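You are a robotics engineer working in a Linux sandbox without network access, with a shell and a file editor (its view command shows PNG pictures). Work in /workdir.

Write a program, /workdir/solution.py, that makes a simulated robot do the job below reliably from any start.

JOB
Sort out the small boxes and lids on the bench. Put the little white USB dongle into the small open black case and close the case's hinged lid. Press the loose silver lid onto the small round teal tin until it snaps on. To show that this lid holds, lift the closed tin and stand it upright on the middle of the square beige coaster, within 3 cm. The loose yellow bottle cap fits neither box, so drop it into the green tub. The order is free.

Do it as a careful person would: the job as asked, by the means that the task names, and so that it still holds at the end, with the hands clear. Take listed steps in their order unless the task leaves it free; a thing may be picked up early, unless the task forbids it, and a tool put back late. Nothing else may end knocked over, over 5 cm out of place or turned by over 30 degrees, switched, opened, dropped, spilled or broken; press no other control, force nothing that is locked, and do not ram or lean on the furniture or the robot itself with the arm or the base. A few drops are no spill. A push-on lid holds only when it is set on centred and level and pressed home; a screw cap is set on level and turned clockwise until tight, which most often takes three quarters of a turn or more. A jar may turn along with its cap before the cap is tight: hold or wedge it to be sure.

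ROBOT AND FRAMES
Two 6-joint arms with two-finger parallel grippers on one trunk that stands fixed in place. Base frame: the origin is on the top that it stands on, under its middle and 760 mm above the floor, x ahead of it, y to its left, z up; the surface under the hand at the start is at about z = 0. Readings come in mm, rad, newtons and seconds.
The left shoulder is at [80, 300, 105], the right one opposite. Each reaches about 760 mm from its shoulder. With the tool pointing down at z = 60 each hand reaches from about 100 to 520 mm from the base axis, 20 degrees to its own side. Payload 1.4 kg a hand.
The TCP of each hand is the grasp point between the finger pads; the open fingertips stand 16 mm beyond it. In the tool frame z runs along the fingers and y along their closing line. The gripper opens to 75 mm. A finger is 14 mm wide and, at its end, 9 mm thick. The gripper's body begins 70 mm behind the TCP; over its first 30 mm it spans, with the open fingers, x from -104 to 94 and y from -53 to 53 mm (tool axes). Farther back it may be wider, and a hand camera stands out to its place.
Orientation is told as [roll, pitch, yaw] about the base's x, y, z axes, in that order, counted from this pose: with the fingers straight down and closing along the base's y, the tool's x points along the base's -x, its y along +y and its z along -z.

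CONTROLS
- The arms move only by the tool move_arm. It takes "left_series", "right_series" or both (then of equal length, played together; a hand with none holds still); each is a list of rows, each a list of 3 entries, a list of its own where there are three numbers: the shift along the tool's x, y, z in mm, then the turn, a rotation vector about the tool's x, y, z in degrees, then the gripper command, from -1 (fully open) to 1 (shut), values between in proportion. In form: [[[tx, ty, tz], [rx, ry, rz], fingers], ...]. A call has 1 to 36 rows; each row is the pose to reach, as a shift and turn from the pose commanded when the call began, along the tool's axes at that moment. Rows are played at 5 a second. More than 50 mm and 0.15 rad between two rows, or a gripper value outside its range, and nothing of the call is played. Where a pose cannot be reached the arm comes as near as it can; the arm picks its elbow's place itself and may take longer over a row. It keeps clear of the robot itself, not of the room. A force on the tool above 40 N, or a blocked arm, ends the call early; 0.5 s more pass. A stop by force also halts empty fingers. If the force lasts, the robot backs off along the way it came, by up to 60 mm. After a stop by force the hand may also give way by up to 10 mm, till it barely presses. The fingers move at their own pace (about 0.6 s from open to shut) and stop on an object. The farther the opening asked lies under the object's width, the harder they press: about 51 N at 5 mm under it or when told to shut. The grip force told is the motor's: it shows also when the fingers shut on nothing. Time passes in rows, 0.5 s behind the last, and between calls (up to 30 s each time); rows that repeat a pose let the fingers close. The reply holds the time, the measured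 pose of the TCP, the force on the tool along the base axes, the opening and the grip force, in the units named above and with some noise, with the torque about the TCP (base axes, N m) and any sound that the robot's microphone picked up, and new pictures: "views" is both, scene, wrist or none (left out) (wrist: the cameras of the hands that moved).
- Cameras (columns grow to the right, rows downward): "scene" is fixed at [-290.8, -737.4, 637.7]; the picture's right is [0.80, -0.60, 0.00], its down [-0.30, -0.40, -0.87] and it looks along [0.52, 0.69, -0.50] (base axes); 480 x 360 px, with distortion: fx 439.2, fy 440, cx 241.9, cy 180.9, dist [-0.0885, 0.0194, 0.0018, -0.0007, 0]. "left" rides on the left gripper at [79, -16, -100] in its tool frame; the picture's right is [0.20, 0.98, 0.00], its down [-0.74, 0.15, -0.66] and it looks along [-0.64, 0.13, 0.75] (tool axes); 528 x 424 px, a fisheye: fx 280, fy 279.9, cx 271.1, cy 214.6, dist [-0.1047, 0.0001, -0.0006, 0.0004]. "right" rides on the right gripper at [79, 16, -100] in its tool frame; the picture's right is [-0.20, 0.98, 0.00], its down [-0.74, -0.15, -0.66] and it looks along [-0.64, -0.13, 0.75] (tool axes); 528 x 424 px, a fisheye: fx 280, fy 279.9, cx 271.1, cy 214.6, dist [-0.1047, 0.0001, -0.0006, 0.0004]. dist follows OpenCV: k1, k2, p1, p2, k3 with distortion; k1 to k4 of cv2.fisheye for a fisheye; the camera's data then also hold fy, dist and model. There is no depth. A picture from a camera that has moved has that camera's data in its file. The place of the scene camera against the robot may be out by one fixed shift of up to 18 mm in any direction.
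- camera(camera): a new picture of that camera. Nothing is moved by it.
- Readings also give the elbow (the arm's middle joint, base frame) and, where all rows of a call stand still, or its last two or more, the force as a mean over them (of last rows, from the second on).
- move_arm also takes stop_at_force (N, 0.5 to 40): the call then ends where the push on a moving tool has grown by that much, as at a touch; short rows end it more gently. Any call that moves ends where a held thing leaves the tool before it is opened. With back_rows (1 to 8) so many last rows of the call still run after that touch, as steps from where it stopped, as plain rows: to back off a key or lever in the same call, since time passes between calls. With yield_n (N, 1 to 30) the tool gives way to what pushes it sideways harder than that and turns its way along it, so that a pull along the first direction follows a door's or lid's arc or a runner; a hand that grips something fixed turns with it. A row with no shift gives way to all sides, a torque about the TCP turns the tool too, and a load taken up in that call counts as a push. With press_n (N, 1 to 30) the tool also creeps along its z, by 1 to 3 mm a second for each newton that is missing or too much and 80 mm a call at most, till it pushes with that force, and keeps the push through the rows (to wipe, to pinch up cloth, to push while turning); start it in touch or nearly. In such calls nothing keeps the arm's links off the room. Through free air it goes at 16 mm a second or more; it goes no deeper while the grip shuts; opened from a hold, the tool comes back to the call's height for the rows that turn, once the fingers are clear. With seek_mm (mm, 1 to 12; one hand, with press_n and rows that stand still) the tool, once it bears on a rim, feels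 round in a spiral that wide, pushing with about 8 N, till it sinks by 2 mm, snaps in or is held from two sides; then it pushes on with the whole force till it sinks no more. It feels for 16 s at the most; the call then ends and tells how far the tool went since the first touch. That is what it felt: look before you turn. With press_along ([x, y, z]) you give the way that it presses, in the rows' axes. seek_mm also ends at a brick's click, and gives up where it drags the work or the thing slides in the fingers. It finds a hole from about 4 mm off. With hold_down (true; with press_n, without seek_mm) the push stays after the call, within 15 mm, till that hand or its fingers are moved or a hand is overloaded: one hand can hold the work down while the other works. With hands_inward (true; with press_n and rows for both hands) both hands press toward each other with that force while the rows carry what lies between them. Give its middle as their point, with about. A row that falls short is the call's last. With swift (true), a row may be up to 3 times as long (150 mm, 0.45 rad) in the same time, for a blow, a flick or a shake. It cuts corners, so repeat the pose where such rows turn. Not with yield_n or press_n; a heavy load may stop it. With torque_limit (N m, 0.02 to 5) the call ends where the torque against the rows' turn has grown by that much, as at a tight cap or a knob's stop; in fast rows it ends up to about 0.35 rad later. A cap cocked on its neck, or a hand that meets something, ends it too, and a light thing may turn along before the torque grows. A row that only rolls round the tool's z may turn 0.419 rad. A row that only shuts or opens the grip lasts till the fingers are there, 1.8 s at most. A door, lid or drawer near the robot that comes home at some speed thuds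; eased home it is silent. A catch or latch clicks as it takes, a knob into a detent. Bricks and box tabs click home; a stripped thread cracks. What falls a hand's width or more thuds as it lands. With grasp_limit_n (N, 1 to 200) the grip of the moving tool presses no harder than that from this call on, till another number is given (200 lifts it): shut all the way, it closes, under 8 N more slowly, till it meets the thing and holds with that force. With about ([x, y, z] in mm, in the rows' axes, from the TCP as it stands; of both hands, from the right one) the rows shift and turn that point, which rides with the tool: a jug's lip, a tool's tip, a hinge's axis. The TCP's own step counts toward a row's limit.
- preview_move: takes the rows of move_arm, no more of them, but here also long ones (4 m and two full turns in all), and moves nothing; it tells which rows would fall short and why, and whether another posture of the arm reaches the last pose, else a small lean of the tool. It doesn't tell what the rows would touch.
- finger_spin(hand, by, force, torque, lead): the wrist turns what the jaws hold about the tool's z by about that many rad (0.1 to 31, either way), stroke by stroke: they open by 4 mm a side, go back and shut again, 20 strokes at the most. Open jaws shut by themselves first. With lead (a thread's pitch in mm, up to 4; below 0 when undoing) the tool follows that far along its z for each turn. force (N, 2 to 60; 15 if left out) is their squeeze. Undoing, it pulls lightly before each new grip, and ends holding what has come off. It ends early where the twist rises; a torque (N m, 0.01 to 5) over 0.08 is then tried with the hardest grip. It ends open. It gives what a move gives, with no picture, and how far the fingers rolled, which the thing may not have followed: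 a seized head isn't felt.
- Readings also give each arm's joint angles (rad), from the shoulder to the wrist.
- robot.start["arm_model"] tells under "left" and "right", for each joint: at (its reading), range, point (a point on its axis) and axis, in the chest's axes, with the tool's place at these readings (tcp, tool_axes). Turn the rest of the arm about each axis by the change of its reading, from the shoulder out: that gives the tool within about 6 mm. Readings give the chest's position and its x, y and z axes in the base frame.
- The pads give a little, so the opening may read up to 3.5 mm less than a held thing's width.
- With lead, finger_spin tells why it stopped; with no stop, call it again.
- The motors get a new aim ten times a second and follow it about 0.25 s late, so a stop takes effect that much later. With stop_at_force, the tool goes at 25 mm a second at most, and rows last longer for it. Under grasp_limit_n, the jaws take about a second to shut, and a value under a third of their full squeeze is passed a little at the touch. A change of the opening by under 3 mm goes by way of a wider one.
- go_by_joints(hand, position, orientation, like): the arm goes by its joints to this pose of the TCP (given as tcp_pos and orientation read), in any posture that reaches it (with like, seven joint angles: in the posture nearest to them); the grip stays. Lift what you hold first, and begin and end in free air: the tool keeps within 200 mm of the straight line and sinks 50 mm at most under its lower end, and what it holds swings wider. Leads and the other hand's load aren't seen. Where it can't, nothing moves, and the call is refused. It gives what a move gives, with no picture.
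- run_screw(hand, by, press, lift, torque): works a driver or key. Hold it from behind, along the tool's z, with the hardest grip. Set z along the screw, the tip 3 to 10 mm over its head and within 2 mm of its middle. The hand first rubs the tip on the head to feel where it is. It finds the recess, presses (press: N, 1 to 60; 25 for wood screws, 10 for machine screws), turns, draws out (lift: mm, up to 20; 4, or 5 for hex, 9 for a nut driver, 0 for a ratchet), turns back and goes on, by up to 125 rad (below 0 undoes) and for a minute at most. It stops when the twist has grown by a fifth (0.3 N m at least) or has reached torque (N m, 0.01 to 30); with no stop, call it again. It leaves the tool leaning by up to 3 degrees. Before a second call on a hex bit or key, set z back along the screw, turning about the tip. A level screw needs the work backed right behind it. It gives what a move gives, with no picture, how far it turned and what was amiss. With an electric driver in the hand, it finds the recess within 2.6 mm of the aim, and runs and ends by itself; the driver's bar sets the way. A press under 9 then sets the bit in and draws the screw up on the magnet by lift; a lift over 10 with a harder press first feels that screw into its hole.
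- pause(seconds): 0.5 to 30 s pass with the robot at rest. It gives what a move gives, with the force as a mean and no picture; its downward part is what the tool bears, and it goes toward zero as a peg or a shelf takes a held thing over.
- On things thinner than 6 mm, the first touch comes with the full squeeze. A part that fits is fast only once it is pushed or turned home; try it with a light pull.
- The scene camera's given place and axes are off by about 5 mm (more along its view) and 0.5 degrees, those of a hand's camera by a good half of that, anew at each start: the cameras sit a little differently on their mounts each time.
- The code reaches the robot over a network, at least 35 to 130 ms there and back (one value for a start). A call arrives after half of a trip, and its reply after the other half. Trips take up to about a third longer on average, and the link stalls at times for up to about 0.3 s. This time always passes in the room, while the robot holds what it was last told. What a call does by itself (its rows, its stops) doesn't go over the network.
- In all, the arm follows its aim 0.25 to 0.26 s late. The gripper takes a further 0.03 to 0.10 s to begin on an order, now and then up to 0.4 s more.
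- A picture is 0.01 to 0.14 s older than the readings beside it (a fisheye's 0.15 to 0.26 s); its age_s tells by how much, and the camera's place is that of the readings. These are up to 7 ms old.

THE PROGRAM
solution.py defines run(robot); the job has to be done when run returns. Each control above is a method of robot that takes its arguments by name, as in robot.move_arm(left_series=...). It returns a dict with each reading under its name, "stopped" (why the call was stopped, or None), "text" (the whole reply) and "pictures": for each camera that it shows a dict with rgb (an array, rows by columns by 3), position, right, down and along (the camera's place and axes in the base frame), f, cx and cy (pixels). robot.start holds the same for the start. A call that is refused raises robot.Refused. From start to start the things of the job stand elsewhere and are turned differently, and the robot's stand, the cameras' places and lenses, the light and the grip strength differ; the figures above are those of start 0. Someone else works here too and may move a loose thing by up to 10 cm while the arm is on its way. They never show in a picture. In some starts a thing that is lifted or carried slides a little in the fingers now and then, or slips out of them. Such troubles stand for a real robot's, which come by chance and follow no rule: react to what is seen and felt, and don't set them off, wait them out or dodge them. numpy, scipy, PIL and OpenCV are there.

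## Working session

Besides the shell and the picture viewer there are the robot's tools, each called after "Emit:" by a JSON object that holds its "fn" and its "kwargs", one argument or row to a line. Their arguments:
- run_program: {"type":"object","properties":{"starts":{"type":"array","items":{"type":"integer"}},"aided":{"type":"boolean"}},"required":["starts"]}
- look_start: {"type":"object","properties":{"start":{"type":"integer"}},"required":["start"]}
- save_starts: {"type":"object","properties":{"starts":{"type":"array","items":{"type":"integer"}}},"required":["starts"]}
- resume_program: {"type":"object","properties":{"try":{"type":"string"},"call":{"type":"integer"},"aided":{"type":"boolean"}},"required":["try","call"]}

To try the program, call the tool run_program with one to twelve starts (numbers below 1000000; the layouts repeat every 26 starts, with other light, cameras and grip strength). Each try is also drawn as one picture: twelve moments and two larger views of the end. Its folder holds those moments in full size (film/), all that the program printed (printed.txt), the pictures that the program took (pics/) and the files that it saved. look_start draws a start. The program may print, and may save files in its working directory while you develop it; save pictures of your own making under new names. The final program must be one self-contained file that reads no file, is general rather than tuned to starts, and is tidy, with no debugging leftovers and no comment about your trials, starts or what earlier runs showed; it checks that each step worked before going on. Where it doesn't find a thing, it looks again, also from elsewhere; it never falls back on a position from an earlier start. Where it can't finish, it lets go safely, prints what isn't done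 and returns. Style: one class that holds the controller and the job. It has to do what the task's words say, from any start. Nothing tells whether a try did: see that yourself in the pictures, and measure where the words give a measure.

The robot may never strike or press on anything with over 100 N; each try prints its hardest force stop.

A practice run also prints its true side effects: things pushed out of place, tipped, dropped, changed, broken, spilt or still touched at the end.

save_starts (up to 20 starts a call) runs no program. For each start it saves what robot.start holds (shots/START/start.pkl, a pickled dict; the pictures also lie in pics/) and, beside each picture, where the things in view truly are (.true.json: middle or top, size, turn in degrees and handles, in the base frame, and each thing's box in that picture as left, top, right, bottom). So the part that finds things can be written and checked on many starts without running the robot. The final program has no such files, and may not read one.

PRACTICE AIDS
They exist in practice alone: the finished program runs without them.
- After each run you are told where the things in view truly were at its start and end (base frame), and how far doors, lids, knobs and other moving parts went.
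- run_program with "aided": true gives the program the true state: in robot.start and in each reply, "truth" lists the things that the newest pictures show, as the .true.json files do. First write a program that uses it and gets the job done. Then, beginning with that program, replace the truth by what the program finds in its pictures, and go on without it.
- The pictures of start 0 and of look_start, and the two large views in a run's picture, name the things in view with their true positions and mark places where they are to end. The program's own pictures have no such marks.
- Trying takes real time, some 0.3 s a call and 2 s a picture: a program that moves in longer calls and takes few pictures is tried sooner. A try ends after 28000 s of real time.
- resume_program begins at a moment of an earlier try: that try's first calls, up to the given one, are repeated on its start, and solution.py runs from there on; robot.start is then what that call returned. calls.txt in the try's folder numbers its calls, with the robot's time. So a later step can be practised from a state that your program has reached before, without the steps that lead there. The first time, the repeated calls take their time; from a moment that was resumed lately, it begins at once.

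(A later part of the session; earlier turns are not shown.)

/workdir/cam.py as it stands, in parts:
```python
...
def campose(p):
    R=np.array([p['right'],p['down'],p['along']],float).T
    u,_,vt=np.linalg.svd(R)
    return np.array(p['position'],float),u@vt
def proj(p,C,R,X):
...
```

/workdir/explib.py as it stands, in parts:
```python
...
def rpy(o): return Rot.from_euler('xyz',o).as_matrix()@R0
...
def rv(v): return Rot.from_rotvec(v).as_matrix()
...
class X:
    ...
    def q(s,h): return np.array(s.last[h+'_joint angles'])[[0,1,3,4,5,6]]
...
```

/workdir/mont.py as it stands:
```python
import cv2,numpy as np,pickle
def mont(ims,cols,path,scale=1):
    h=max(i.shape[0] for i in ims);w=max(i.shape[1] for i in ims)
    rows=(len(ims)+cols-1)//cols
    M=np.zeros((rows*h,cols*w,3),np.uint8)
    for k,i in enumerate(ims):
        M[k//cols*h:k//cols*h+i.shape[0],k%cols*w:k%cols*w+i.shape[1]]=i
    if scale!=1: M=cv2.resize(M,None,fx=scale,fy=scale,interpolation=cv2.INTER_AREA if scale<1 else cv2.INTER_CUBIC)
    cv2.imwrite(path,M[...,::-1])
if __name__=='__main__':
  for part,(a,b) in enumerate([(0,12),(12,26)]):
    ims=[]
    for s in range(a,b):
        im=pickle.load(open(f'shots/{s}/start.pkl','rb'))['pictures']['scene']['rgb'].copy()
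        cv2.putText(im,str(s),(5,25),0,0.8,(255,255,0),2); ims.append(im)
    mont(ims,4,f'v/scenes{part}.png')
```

```bash
cd /workdir; cat > fing.py <<'E'
import pickle,glob
from cam import *
from explib import *
from mont import mont
from scipy.optimize import least_squares
from scipy.ndimage import map_coordinates
W=[]
for f in sorted(glob.glob('runs/007*/log.pkl')):
    for t,r in pickle.load(open(f,'rb')):
        if t=='wall':
            h=list(r['pictures'])[0];p=r['pictures'][h];C,R=campose(p);T=rpy(r[h+'_orientation']);tp=np.array(r[h+'_tcp_pos'])
            W.append(dict(h=h,p=p,c=T.T@(C-tp),R=T.T@R,gap=r[h+'_finger_gap'],name=f[10:17]))
for h in('right','left'): print(h,np.mean([w['c'] for w in W if w['h']==h],0),np.std([w['c'] for w in W if w['h']==h],0),np.round(np.mean([w['R'] for w in W if w['h']==h],0),4).tolist())
# segments: side, a, b (y from inner face, outward)
S=[(1,(9,2,9),(9,6.5,-12)),(1,(9,8,-18),(9.5,24,-57)),(1,(9.5,24.5,-60),(9.5,24.5,-66)),(1,(-6,0,8),(-38,0,-36)),
   (-1,(9,2,9),(9,7,-13)),(-1,(9,9,-18),(10,21,-51)),(-1,(-6,0,8),(-38,0,-36)),(1,(8.5,0.2,12.5),(8.5,1.6,12.5)),(-1,(8.5,0.2,12.5),(8.5,1.6,12.5))]
S=np.array([[s,*a,*b] for s,a,b in S],float)
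def pts(S,w,n=10):
    t=np.linspace(0,1,n)[None,:,None]; P=S[:,None,1:4]*(1-t)+S[:,None,4:7]*t; D=np.broadcast_to((S[:,4:7]-S[:,1:4])[:,None],P.shape).copy()
    sg=S[:,0,None]*(1 if w['h']=='right' else -1)
    P[...,1]=sg*(P[...,1]+w['gap']/2);D[...,1]*=sg
    return P.reshape(-1,3),D.reshape(-1,3)/np.linalg.norm(D.reshape(-1,3),axis=1)[:,None]
def uv(w,m,P): return proj(w['p'],w['c']+m[:3],w['R']@rv(m[3:6]*.01),P)
if __name__=='__main__':
  ims=[]
  for w in W[:12]:
    im=cv2.resize(w['p']['rgb'],None,fx=1,fy=1);im=(255*(im/255.)**.7).astype(np.uint8)
    for u in uv(w,np.zeros(6),pts(S,w)[0]): im[int(round(u[1])),int(round(u[0]))]=(255,0,0)
    ims.append(im[120:360,60:490])
  mont(ims,3,'v/a.png',1.3)
E
python3 fing.py
```

```text
right [  78.06   16.31 -100.42] [0.32 0.37 0.27] [[-0.2029, -0.7383, -0.6432], [0.9792, -0.1525, -0.1339], [0.0007, -0.657, 0.7539]]
left [  78.29  -16.2  -100.28] [0.27 0.26 0.25] [[0.2028, -0.7383, -0.6433], [0.9792, 0.1532, 0.133], [0.0004, -0.6569, 0.754]]
```

View /workdir/v/a.png

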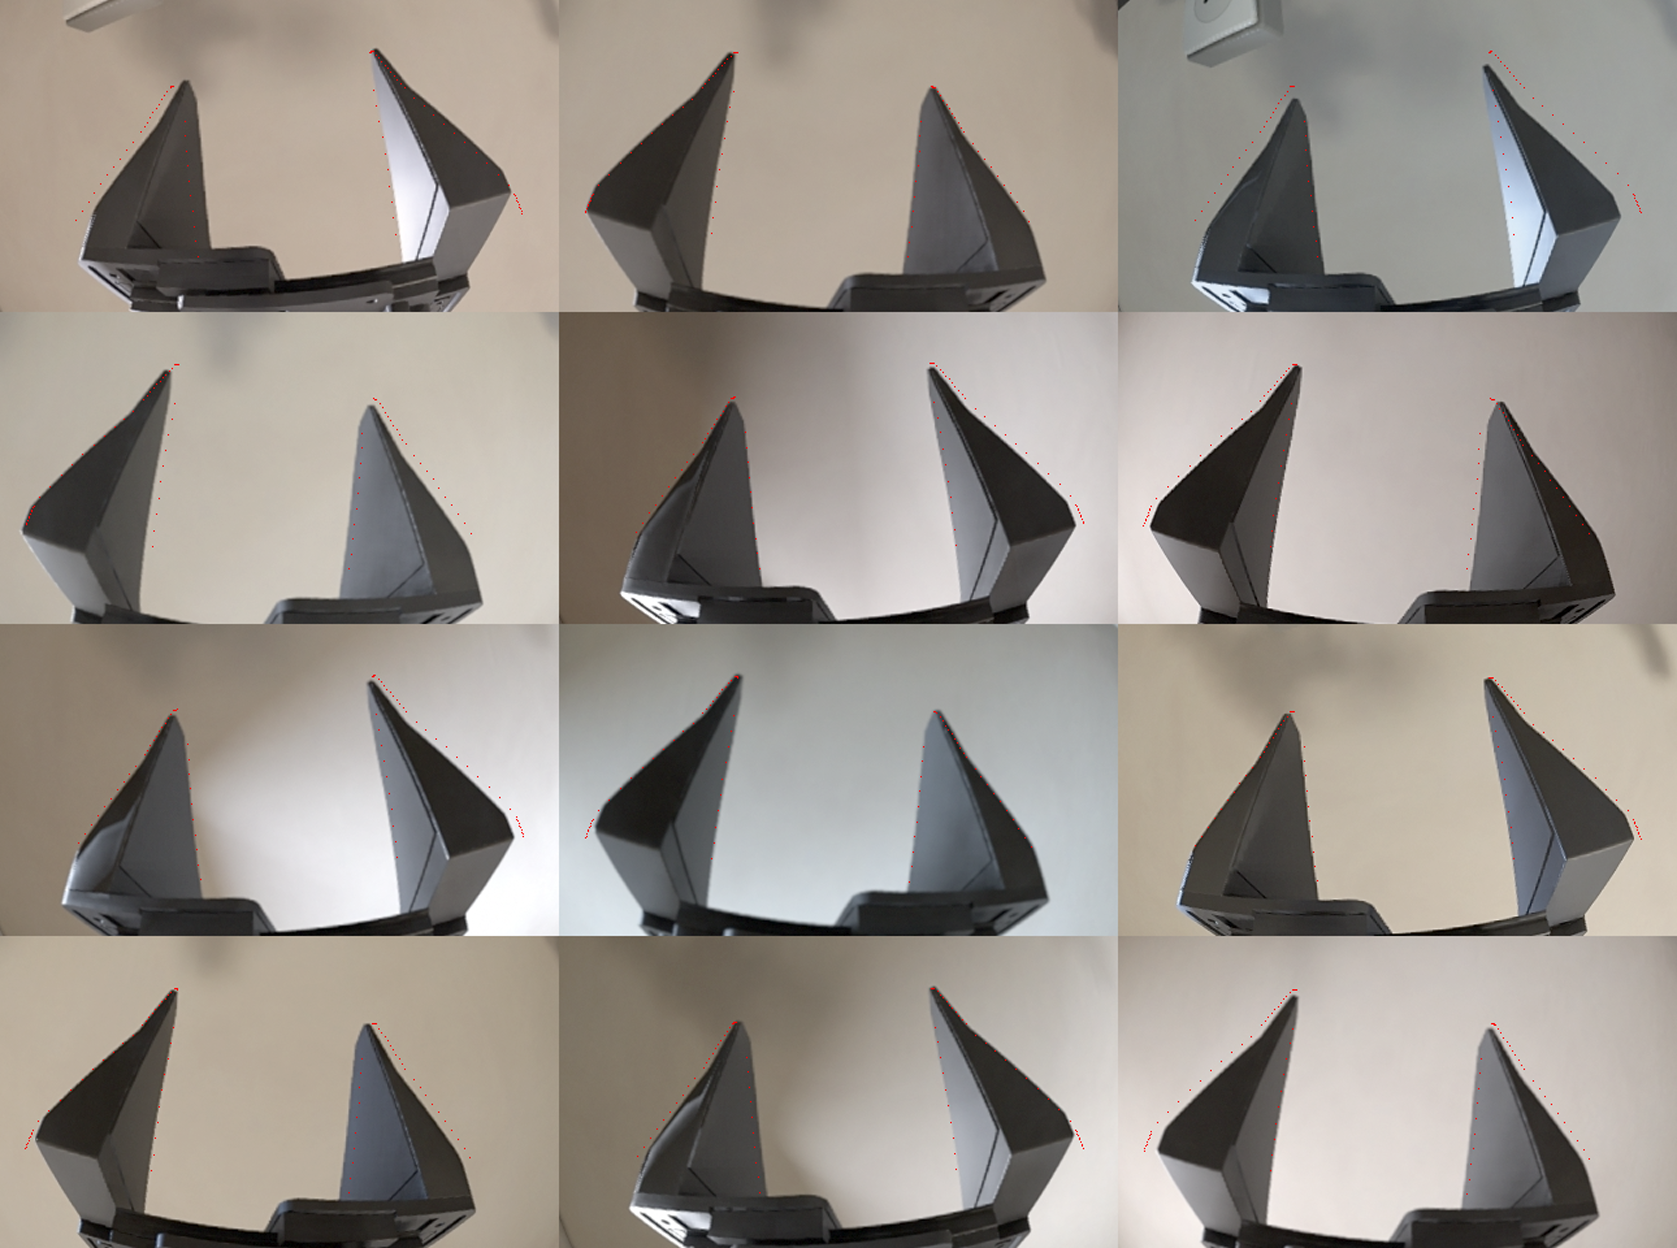

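```bash
cd /workdir; cat > fing2.py <<'E'
from fing import *
import fing
for h in('right','left'):
    cs=[];Rs=[]
    for s in range(26):
        r=pickle.load(open(f'shots/{s}/start.pkl','rb'));p=r['pictures'][h];C,R=campose(p);T=rpy(r[h+'_orientation']);tp=np.array(r[h+'_tcp_pos'])
        cs.append(T.T@(C-tp));Rs.append(T.T@R)
    print(h,np.mean(cs,0),np.std(cs,0),np.round(np.mean(Rs,0),4).tolist())
    u,_,vt=np.linalg.svd(np.mean(Rs,0))
    for w in W:
        if w['h']==h: w['c']=np.mean(cs,0);w['R']=u@vt
def find(w,m,S,reach):
    P,D=pts(S,w);u=uv(w,m,P);t=uv(w,m,P+D*.1)-u;n=np.c_[-t[:,1],t[:,0]]/np.linalg.norm(t,axis=1)[:,None]
    sg=np.repeat(S[:,0],10)*(1 if w['h']=='right' else -1)
    inner=uv(w,m,np.c_[0*sg+4,sg*(w['gap']/2+3),0*sg-20]);n*=np.sign(((u-inner)*n).sum(1))[:,None]
    o=np.arange(reach,-reach-.1,-.5);q=u[:,None]+o[None,:,None]*n[:,None]
    img=cv2.GaussianBlur(w['p']['rgb'].astype(np.float32),(0,0),.7)
    pr=cv2.remap(img,q[...,0].astype(np.float32),q[...,1].astype(np.float32),cv2.INTER_LINEAR)
    g=np.linalg.norm(pr[:,2:]-pr[:,:-2],axis=2);o=o[1:-1]
    pk=(g[:,1:-1]>=g[:,2:])&(g[:,1:-1]>g[:,:-2])&(g[:,1:-1]>np.maximum(6,.4*g.max(1))[:,None])
    k=pk.argmax(1)+1;i=np.arange(len(k));ok=pk.any(1)
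    d=.5*(g[i,k-1]-g[i,k+1])/(g[i,k-1]+g[i,k+1]-2*g[i,k]-1e-9)
    return u+n*(o[k]-.5*d)[:,None],n,ok
M=np.zeros((len(W),6));S0=S.copy()
for it,reach in enumerate((25,12,8,5,4,4,4)):
    F=[find(w,m,S,reach) for w,m in zip(W,M)]
    if it<2:
        for f in F: f[2][70:]=False
    def res(x):
        Sx=S0.copy();Sx[:,1:]+=x[:S0[:,1:].size].reshape(-1,6)*free;m=x[S0[:,1:].size:].reshape(-1,6)
        return np.concatenate([((uv(w,mm,pts(Sx,w)[0])-f[0])*f[1]).sum(1)*f[2]/.5 for w,mm,f in zip(W,m,F)]+[(m/[2.5,2.5,2.5,.4,.4,.4]).ravel()*.7,x[:S0[:,1:].size]/3,m.mean(0)*[10,10,10,30,30,30]])
    free=np.ones((len(S),6));free[[3,6],1]=0;free[[3,6],4]=0;free[[0,1,2,4,5,7,8],0]=0;free[[0,1,2,4,5,7,8],3]=0
    x=np.r_[(S-S0)[:,1:].ravel(),M.ravel()]
    s=least_squares(res,x,loss='soft_l1',max_nfev=8);S[:,1:]=S0[:,1:]+s.x[:S0[:,1:].size].reshape(-1,6)*free;M=s.x[S0[:,1:].size:].reshape(-1,6)
    r=res(s.x)[:90*len(W)].reshape(len(W),9,10)*.5;print(reach,np.sqrt((r**2).mean((0,2))))
print(np.round(S,1).tolist());print(M);print(M.std(0))
pickle.dump({(w['name'],w['h']):m for w,m in zip(W,M)},open('mounts.pkl','wb'))
E
python3 fing2.py
```

```text
right [  78.06   16.31 -100.42] [0.32 0.37 0.27] [[-0.2029, -0.7383, -0.6432], [0.9792, -0.1525, -0.1339], [0.0007, -0.657, 0.7539]]
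left [  78.29  -16.2  -100.28] [0.27 0.26 0.25] [[0.2028, -0.7383, -0.6433], [0.9792, 0.1532, 0.133], [0.0004, -0.6569, 0.754]]
right [  78.64   16.26 -100.73] [0.37 0.38 0.2 ] [[-0.2025, -0.7387, -0.6429], [0.9793, -0.1528, -0.1329], [-0.0001, -0.6565, 0.7543]]
left [  78.65  -16.28 -100.55] [0.29 0.29 0.17] [[0.2032, -0.7387, -0.6427], [0.9791, 0.1534, 0.1332], [0.0002, -0.6564, 0.7544]]
25 [0.35 0.93 3.8  3.57 0.46 0.58 1.08 0.   0.  ]
12 [0.17 0.57 1.64 1.45 0.16 0.3  0.33 0.   0.  ]
8 [0.12 0.15 0.97 0.36 0.12 0.18 0.3  0.13 0.14]
5 [0.11 0.15 0.84 0.36 0.13 0.18 0.3  0.15 0.13]
4 [0.11 0.14 0.65 0.37 0.12 0.16 0.31 0.18 0.16]
4 [0.12 0.12 0.72 0.34 0.11 0.18 0.3  0.16 0.18]
4 [0.13 0.13 0.42 0.33 0.12 0.17 0.29 0.14 0.19]
[[1.0, 9.0, 2.1, 8.9, 9.0, 5.8, -12.3], [1.0, 9.0, 7.4, -18.1, 9.5, 23.1, -57.1], [1.0, 9.5, 20.5, -54.6, 9.5, 27.4, -73.3], [1.0, -10.2, 0.0, 9.8, -35.6, 0.0, -36.8], [-1.0, 9.0, 1.2, 8.8, 9.0, 5.0, -13.4], [-1.0, 9.0, 6.7, -18.7, 10.0, 19.1, -51.8], [-1.0, -9.0, 0.0, 9.8, -41.5, 0.0, -34.0], [1.0, 8.5, 0.1, 10.8, 8.5, 1.2, 11.0], [-1.0, 8.5, -0.3, 11.0, 8.5, 0.7, 11.2]]
[[ 1.74 -1.89 -7.14 -0.27  0.06 -0.32]
 [-2.12  0.68  2.02 -0.18  0.36  0.22]
 [ 4.63  1.77 -1.88  0.45  0.14  0.46]
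 [-0.99  1.88  4.72 -0.26  0.39 -0.12]
 [-1.1   0.45  1.32  0.18  0.22 -0.09]
 [-3.42 -2.07  3.37  0.16  0.16 -0.03]
 [-0.4   0.51  0.93  0.26  0.63 -0.04]
 [-1.88 -0.95 -0.06 -0.16 -0.17 -0.3 ]
 [-1.37  1.32  1.97 -0.25  0.39  0.23]
 [ 1.6   1.43 -3.18 -0.05  0.1  -0.  ]
 [-0.21 -0.71 -3.23  0.34 -0.1   0.44]
 [ 2.06 -0.8  -0.34 -0.28  0.41  0.56]
 [-3.05 -1.78  2.35  0.02  0.62  0.2 ]
 [-2.01  1.97 -0.42  0.05  0.85  0.41]
 [-0.69 -1.62  3.1   0.06  0.12  0.51]
 [ 1.47 -1.72 -4.63 -0.22 -0.27 -0.38]
 [ 1.34 -0.45  0.76  0.43 -0.07  0.07]
 [ 3.14  1.05  0.45  0.18  0.13  0.08]
 [-1.04  0.65 -1.6  -0.08  0.07  0.61]
 [ 6.74 -1.95 -2.96  0.16  0.48  0.15]
 [-1.25  0.2   0.31 -0.19  0.29 -0.05]
 [-0.7   2.05  1.14 -0.25  0.29  0.69]
 [-1.88 -1.47  0.52  0.22 -0.13  0.44]
 [ 0.2   0.58  2.51 -0.23  0.07  0.17]]
[2.37 1.39 2.71 0.23 0.27 0.3 ]
```

```bash
cd /workdir && ls && cat cam.py explib.py && cat tab.py && python tab.py | head -80
```

```text
ba0.py
cam.py
crop.py
e1.py
e2.py
e3.py
e4.py
explib.py
fing.py
fing2.py
fit0.py
fit1.py
kin.py
mont.py
mounts.pkl
pics
runs
shots
solution.py
start0
tab.py
v
import numpy as np, cv2
from scipy.spatial.transform import Rotation as Rot
def campose(p):
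    R=np.array([p['right'],p['down'],p['along']],float).T
    u,_,vt=np.linalg.svd(R)
    return np.array(p['position'],float),u@vt
def proj(p,C,R,X):
    c=(np.asarray(X,float)-C)@R
    r=np.hypot(c[...,0],c[...,1])+1e-9
    k=p['dist']
    if p['model']=='fisheye':
        th=np.arctan2(r,c[...,2]); t2=th*th
        s=th*(1+t2*(k[0]+t2*(k[1]+t2*(k[2]+t2*k[3]))))/r
        u=np.stack([p['f']*s*c[...,0]+p['cx'],p['fy']*s*c[...,1]+p['cy']],-1)
        u[th>1.3]=-1e4
        return u
    x=c[...,0]/c[...,2];y=c[...,1]/c[...,2];r2=x*x+y*y
    d=1+r2*(k[0]+r2*(k[1]+r2*k[4]))
    return np.stack([p['f']*(x*d+2*k[2]*x*y+k[3]*(r2+2*x*x))+p['cx'],p['fy']*(y*d+k[2]*(r2+2*y*y)+2*k[3]*x*y)+p['cy']],-1)
def rays(p,uv):
    uv=np.asarray(uv,float)
    x=(uv[...,0]-p['cx'])/p['f'];y=(uv[...,1]-p['cy'])/p['fy'];rd=np.hypot(x,y)+1e-12
    k=p['dist'];th=rd.copy()
    for i in range(8):
        t2=th*th
        th=th-(th*(1+t2*(k[0]+t2*(k[1]+t2*(k[2]+t2*k[3]))))-rd)/(1+t2*(3*k[0]+t2*(5*k[1]+t2*(7*k[2]+t2*9*k[3]))))
    s=np.sin(th)/rd
    return np.stack([x*s,y*s,np.cos(th)],-1)
def ortho(p,C,R,img,x0=40,x1=500,y0=-560,y1=460,res=1.0,z=0):
    xs=np.arange(x1,x0,-res);ys=np.arange(y1,y0,-res)
    X=np.stack(list(np.meshgrid(xs,ys,indexing='ij'))+[np.full((len(xs),len(ys)),z)],-1)
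    u=proj(p,C,R,X).astype(np.float32)
    return cv2.remap(img,u[...,0],u[...,1],cv2.INTER_LINEAR)
import numpy as np, pickle, time
from scipy.spatial.transform import Rotation as Rot
R0=np.diag([-1.,1,-1])
def rpy(o): return Rot.from_euler('xyz',o).as_matrix()@R0
def torpy(R): return Rot.from_matrix(R@R0).as_euler('xyz')
def rv(v): return Rot.from_rotvec(v).as_matrix()
def lg(R): return Rot.from_matrix(R).as_rotvec()
np.set_printoptions(precision=2,suppress=True,linewidth=200)
class Model:
    def __init__(s,m,chest):
        k=[0,1,3,4,5,6]
        s.at=np.array(m['at'])[k]; s.rng=np.array(m['range'])[k]
        s.pt=np.array(m['point'])[k]+chest; s.ax=np.array(m['axis'])[k]; s.ax/=np.linalg.norm(s.ax,axis=1)[:,None]
        s.tcp=np.array(m['tcp'])+chest
        u,_,vt=np.linalg.svd(np.array(m['tool_axes']).T); s.R=u@vt
    def fk(s,q,full=False):
        R=np.eye(3);t=np.zeros(3);P=[];A=[]
        for i in range(6):
            P.append(R@s.pt[i]+t);A.append(R@s.ax[i])
            Ri=rv(s.ax[i]*(q[i]-s.at[i]))
            t=t+R@(s.pt[i]-Ri@s.pt[i]);R=R@Ri
        if full: return R@s.tcp+t,R@s.R,np.array(P),np.array(A)
        return R@s.tcp+t,R@s.R
    def ik(s,p,R,q=None):
        q=s.at.copy() if q is None else np.array(q,float)
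        for it in range(60):
            p0,Rc,P,A=s.fk(q,True)
            e=np.r_[p-p0,200*Rot.from_matrix(R@Rc.T).as_rotvec()]
            if np.linalg.norm(e)<0.01: break
            J=np.vstack([np.cross(A,p0-P).T,200*A.T])
            dq=np.linalg.solve(J.T@J+25*np.eye(6),J.T@e)
            q=q+dq*min(1,0.4/np.abs(dq).max())
        return q,np.linalg.norm(e),np.minimum(q-s.rng[:,0],s.rng[:,1]-q).min()
class X:
    verbose=False
    def __init__(s,robot):
        s.r=robot; s.last=robot.start; s.log=[('start',robot.start)]
        s.m={h:Model(robot.start['arm_model'][h],np.array([0,0,105.])) for h in('left','right')}
        s.cmd={h:s.pose(h) for h in s.m}; s.g={h:-1 for h in s.m}
    def pose(s,h): return np.array(s.last[h+'_tcp_pos']),rpy(s.last[h+'_orientation'])
    def q(s,h): return np.array(s.last[h+'_joint angles'])[[0,1,3,4,5,6]]
    def note(s,tag,h,res):
        if h+'_tcp_pos' in res: s.last=res
        res=dict(res); res['cmd']=dict(s.cmd); s.log.append((tag,res))
        p,R=s.pose(h)
        if s.verbose: print(tag,h,'t',res.get('t'),'p',p,'err',p-s.cmd[h][0],np.degrees(lg(R@s.cmd[h][1].T)),'F',s.last[h+'_wrist_force'],'gap',s.last[h+'_finger_gap'],s.last[h+'_grasp_force'],res.get('stopped'))
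    def joints(s,h,p,R,tag='j'):
        res=s.r.go_by_joints(hand=h,position=[float(v) for v in p],orientation=[float(v) for v in torpy(R)])
        s.cmd[h]=(np.array(p,float),R); s.note(tag,h,res); return res
    def move(s,h,p,R=None,g=None,step=40,hold=0,tag='m',**kw):
        p0,Ra=s.cmd[h]; p=np.array(p,float); R=Ra if R is None else R
        if g is not None: s.g[h]=g
        d=Ra.T@(p-p0); w=lg(Ra.T@R)
        n=int(max(1,np.ceil(np.linalg.norm(d)/step),np.ceil(np.linalg.norm(w)/0.13)))
        rows=[[(d*(i+1)/n).tolist(),np.degrees(w*(i+1)/n).tolist(),s.g[h]] for i in range(n)]
        rows+=[rows[-1]]*hold
        res=s.r.move_arm(**{h+'_series':rows},**kw)
        s.cmd[h]=(p,R); s.note(tag,h,res); return res
    def snap(s,h,tag='pic'):
        res=s.r.camera(camera=h); s.note(tag,h,res); return res
    def save(s): pickle.dump(s.log,open('log.pkl','wb'))
    def radial(s,h,r,bear,z,yaw=0,pitch=0,roll=0):
        b=np.radians(bear); y0=300 if h=='left' else -300
        p=np.array([60+r*np.cos(b),y0+r*np.sin(b),z])
        R=rv([0,0,b])@rv([np.radians(roll),0,0])@rv([0,np.radians(pitch),0])@rv([0,0,np.radians(yaw)])@R0
        return p,R
    def jmove(s,h,p,R,g=None,hold=2,tag='m',**kw):
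        m=s.m[h]; p0,Ra=s.cmd[h]
        q0,_,_=m.ik(p0,Ra,s.q(h)); q1,e,mg=m.ik(p,R,q0)
        if e>0.5 or mg<0.03: print('unreachable',p,e,mg); return None
        if g is not None: s.g[h]=g
        n=1
        while True:
            P=[m.fk(q0+(q1-q0)*i/n) for i in range(n+1)]
            if all(np.linalg.norm(a[0]-b[0])<45 and np.linalg.norm(lg(a[1].T@b[1]))<0.14 for a,b in zip(P,P[1:])): break
            n+=1
        rows=[[(Ra.T@(a-p0)).tolist(),np.degrees(lg(Ra.T@b)).tolist(),s.g[h]] for a,b in P[1:]]
        rows+=[rows[-1]]*hold
        res=s.r.move_arm(**{h+'_series':rows},**kw)
        s.cmd[h]=(np.array(p,float),R); s.note(tag,h,res)
        if any('out of reach' in k for k in res) or res['stopped']: print('SHORT',res['text'][-400:]); s.cmd[h]=s.pose(h)
        return res
import json,pickle,glob,sys
import numpy as np
names={}
for s in range(26):
    T={}
    for c in ['scene','left','right']:
        for t in json.load(open(f'shots/{s}/pics/000_{c}.true.json'))['things']:
            T.setdefault(t['name'],t); T[t['name']].setdefault('cams','');T[t['name']]['cams']+=c[0]
    for k,t in T.items(): names.setdefault(k,{})[s]=t
for k,v in names.items():
    print(k)
    for s,t in v.items():
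        print('  ',s,t['cams'],t['centre'],t.get('size'),t.get('yaw'),t.get('tilt'),t.get('pivot',''),t.get('axis',''),t.get('now',''),t.get('handles',''))
for s in range(26):
    d=pickle.load(open(f'shots/{s}/start.pkl','rb'))
    p=d['pictures']['scene']
    print(s,p['position'],p['along'],p['f'],p['rgb'].shape,d['left_tcp_pos'],d['right_tcp_pos'],d['pictures']['left']['f'],d['pictures']['left']['rgb'].shape, d['chest position'])
usb dongle
   0 slr [292.0, 107.0, 4.0] [29.0, 14.0, 8.0] -172.0 0    
   1 slr [226.0, 19.0, 4.0] [29.0, 14.0, 8.0] 0.0 0    
   2 slr [215.0, 114.0, 4.0] [29.0, 14.0, 8.0] -116.0 0    
   3 slr [117.0, 91.0, 4.0] [29.0, 14.0, 8.0] -27.0 0    
   4 slr [186.0, 25.0, 4.0] [29.0, 14.0, 8.0] -149.0 0    
   5 slr [131.0, 91.0, 4.0] [29.0, 14.0, 8.0] 122.0 0    
   6 slr [158.0, 127.0, 4.0] [29.0, 14.0, 8.0] -134.0 0    
   7 slr [217.0, 69.0, 4.0] [29.0, 14.0, 8.0] 158.0 0    
   8 slr [172.0, 227.0, 4.0] [29.0, 14.0, 8.0] 21.0 0    
   9 slr [235.0, 54.0, 4.0] [29.0, 14.0, 8.0] -112.0 0    
   10 slr [222.0, 64.0, 4.0] [29.0, 14.0, 8.0] -42.0 0    
   11 slr [118.0, -33.0, 4.0] [29.0, 14.0, 8.0] 17.0 0    
   12 slr [186.0, -4.0, 4.0] [29.0, 14.0, 8.0] 16.0 0    
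   13 slr [157.0, 110.0, 4.0] [29.0, 14.0, 8.0] 32.0 0    
   14 slr [218.0, 193.0, 4.0] [29.0, 14.0, 8.0] -67.0 0    
   15 slr [251.0, 21.0, 4.0] [29.0, 14.0, 8.0] -155.0 0    
   16 slr [190.0, 32.0, 4.0] [29.0, 14.0, 8.0] -103.0 0    
   17 slr [165.0, 112.0, 4.0] [29.0, 14.0, 8.0] -64.0 0    
   18 slr [262.0, 167.0, 4.0] [29.0, 14.0, 8.0] 68.0 0    
   20 slr [284.0, 113.0, 4.0] [29.0, 14.0, 8.0] -4.0 0    
   21 slr [318.0, 181.0, 4.0] [29.0, 14.0, 8.0] -136.0 0    
   22 slr [224.0, 92.0, 4.0] [29.0, 14.0, 8.0] 98.0 0    
   23 slr [180.0, 42.0, 4.0] [29.0, 14.0, 8.0] 35.0 0    
   24 slr [236.0, 116.0, 4.0] [29.0, 14.0, 8.0] 156.0 0    
   25 slr [337.0, 226.0, 4.0] [29.0, 14.0, 8.0] 157.0 0    
charging case
   0 slr [422.0, 204.0, 15.0] [66.0, 58.0, 30.0] 34.0 0    
   1 slr [357.0, 141.0, 15.0] [66.0, 58.0, 30.0] 26.0 0    
   2 slr [261.0, 215.0, 15.0] [66.0, 58.0, 30.0] -102.0 0    
   3 slr [284.0, 328.0, 15.0] [66.0, 58.0, 30.0] -119.0 0    
   4 slr [317.0, 216.0, 15.0] [66.0, 58.0, 30.0] 179.0 0    
   5 slr [355.0, 189.0, 15.0] [66.0, 58.0, 30.0] 56.0 0    
   6 slr [237.0, 219.0, 15.0] [66.0, 58.0, 30.0] -102.0 0    
   7 slr [394.0, 141.0, 15.0] [66.0, 58.0, 30.0] 179.0 0    
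   8 slr [386.0, 268.0, 15.0] [66.0, 58.0, 30.0] -139.0 0    
   9 slr [367.0, 300.0, 15.0] [66.0, 58.0, 30.0] -157.0 0    
   10 slr [310.0, 182.0, 15.0] [66.0, 58.0, 30.0] 106.0 0    
   11 slr [359.0, 103.0, 15.0] [66.0, 58.0, 30.0] -170.0 0    
   12 slr [346.0, 144.0, 15.0] [66.0, 58.0, 30.0] 146.0 0    
   13 slr [313.0, 160.0, 15.0] [66.0, 58.0, 30.0] -34.0 0    
   14 slr [356.0, 222.0, 15.0] [66.0, 58.0, 30.0] 138.0 0    
   15 slr [397.0, 127.0, 15.0] [66.0, 58.0, 30.0] -172.0 0    
   16 slr [426.0, 182.0, 15.0] [66.0, 58.0, 30.0] -33.0 0    
   17 slr [431.0, 217.0, 15.0] [66.0, 58.0, 30.0] 75.0 0    
   18 slr [304.0, 321.0, 15.0] [66.0, 58.0, 30.0] -109.0 0    
   19 slr [270.0, 207.0, 15.0] [66.0, 58.0, 30.0] 135.0 0    
   20 slr [280.0, 180.0, 15.0] [66.0, 58.0, 30.0] -47.0 0    
   21 slr [238.0, 150.0, 15.0] [66.0, 58.0, 30.0] -66.0 0    
   22 slr [368.0, 150.0, 15.0] [66.0, 58.0, 30.0] 167.0 0    
   23 slr [415.0, 247.0, 15.0] [66.0, 58.0, 30.0] 49.0 0    
   24 slr [189.0, 192.0, 15.0] [66.0, 58.0, 30.0] 152.0 0    
   25 slr [404.0, 359.0, 15.0] [66.0, 58.0, 30.0] -70.0 0    
charging case lid
   0 slr [400.0, 237.0, 58.0] None None None [406.0, 228.0, 30.0] [-0.83, -0.56, 0.0] 100.0 [[397.0, 240.0, 87.0]]
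   1 slr [340.0, 176.0, 58.0] None None None [344.0, 167.0, 30.0] [-0.9, -0.44, 0.0] 100.0 [[338.0, 180.0, 87.0]]
   2 slr [300.0, 207.0, 58.0] None None None [289.0, 209.0, 30.0] [0.21, 0.98, 0.0] 100.0 [[304.0, 206.0, 87.0]]
   3 slr [318.0, 309.0, 58.0] None None None [309.0, 314.0, 30.0] [0.49, 0.87, 0.0] 100.0 [[322.0, 306.0, 87.0]]
   4 slr [317.0, 177.0, 58.0] None None None [317.0, 187.0, 30.0] [1.0, -0.01, 0.0] 100.0 [[317.0, 172.0, 87.0]]
   5 slr [322.0, 211.0, 58.0] None None None [331.0, 205.0, 30.0] [-0.56, -0.83, 0.0] 100.0 [[319.0, 214.0, 87.0]]
   6 slr [276.0, 211.0, 58.0] None None None [265.0, 213.0, 30.0] [0.21, 0.98, 0.0] 100.0 [[280.0, 210.0, 87.0]]
   7 slr [393.0, 102.0, 58.0] None None None [393.0, 112.0, 30.0] [1.0, -0.02, 0.0] 100.0 [[393.0, 97.0, 87.0]]
   8 slr [412.0, 238.0, 58.0] None None None [405.0, 246.0, 30.0] [0.75, 0.66, 0.0] 100.0 [[415.0, 235.0, 87.0]]
   9 slr [382.0, 264.0, 58.0] None None None [378.0, 273.0, 30.0] [0.92, 0.39, 0.0] 100.0 [[384.0, 260.0, 87.0]]
   10 slr [272.0, 171.0, 58.0] None None None [282.0, 174.0, 30.0] [0.28, -0.96, 0.0] 100.0 [[268.0, 170.0, 87.0]]
   11 slr [366.0, 64.0, 58.0] None None None [364.0, 74.0, 30.0] [0.98, 0.18, 0.0] 100.0 [[367.0, 60.0, 87.0]]
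   12 slr [324.0, 111.0, 58.0] None None None [330.0, 120.0, 30.0] [0.83, -0.56, 0.0] 100.0 [[321.0, 108.0, 87.0]]
   13 slr [335.0, 193.0, 58.0] None None None [329.0, 184.0, 30.0] [-0.82, 0.57, 0.0] 100.0 [[338.0, 196.0, 87.0]]
   14 slr [330.0, 192.0, 58.0] None None None [337.0, 200.0, 30.0] [0.75, -0.66, 0.0] 100.0 [[327.0, 189.0, 87.0]]
   15 slr [402.0, 88.0, 58.0] None None None [401.0, 98.0, 30.0] [0.99, 0.13, 0.0] 100.0 [[403.0, 83.0, 87.0]]
   16 slr [448.0, 215.0, 58.0] None None None [442.0, 206.0, 30.0] [-0.84, 0.55, 0.0] 100.0 [[450.0, 219.0, 87.0]]
   17 slr [393.0, 227.0, 58.0] None None None [403.0, 225.0, 30.0] [-0.27, -0.96, 0.0] 100.0 [[389.0, 229.0, 87.0]]
   18 slr [341.0, 308.0, 58.0] None None None [331.0, 311.0, 30.0] [0.33, 0.94, 0.0] 100.0 [[346.0, 306.0, 87.0]]
   19 slr [242.0, 179.0, 58.0] None None None [250.0, 186.0, 30.0] [0.71, -0.71, 0.0] 100.0 [[239.0, 176.0, 87.0]]
   20 slr [309.0, 207.0, 58.0] None None None [301.0, 200.0, 30.0] [-0.69, 0.73, 0.0] 100.0 [[312.0, 210.0, 87.0]]
   21 slr [274.0, 166.0, 58.0] None None None [265.0, 162.0, 30.0] [-0.4, 0.92, 0.0] 100.0 [[278.0, 168.0, 87.0]]
   22 slr [359.0, 111.0, 58.0] None None None [362.0, 122.0, 30.0] [0.98, -0.22, 0.0] 100.0 [[358.0, 107.0, 87.0]]
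   23 slr [385.0, 273.0, 58.0] None None None [393.0, 266.0, 30.0] [-0.66, -0.75, 0.0] 100.0 [[382.0, 276.0, 87.0]]
   24 slr [171.0, 157.0, 58.0] None None None [175.0, 166.0, 30.0] [0.88, -0.47, 0.0] 100.0 [[168.0, 153.0, 87.0]]
   25 slr [441.0, 372.0, 58.0] None None None [431.0, 369.0, 30.0] [-0.34, 0.94, 0.0] 100.0 [[445.0, 374.0, 87.0]]
```

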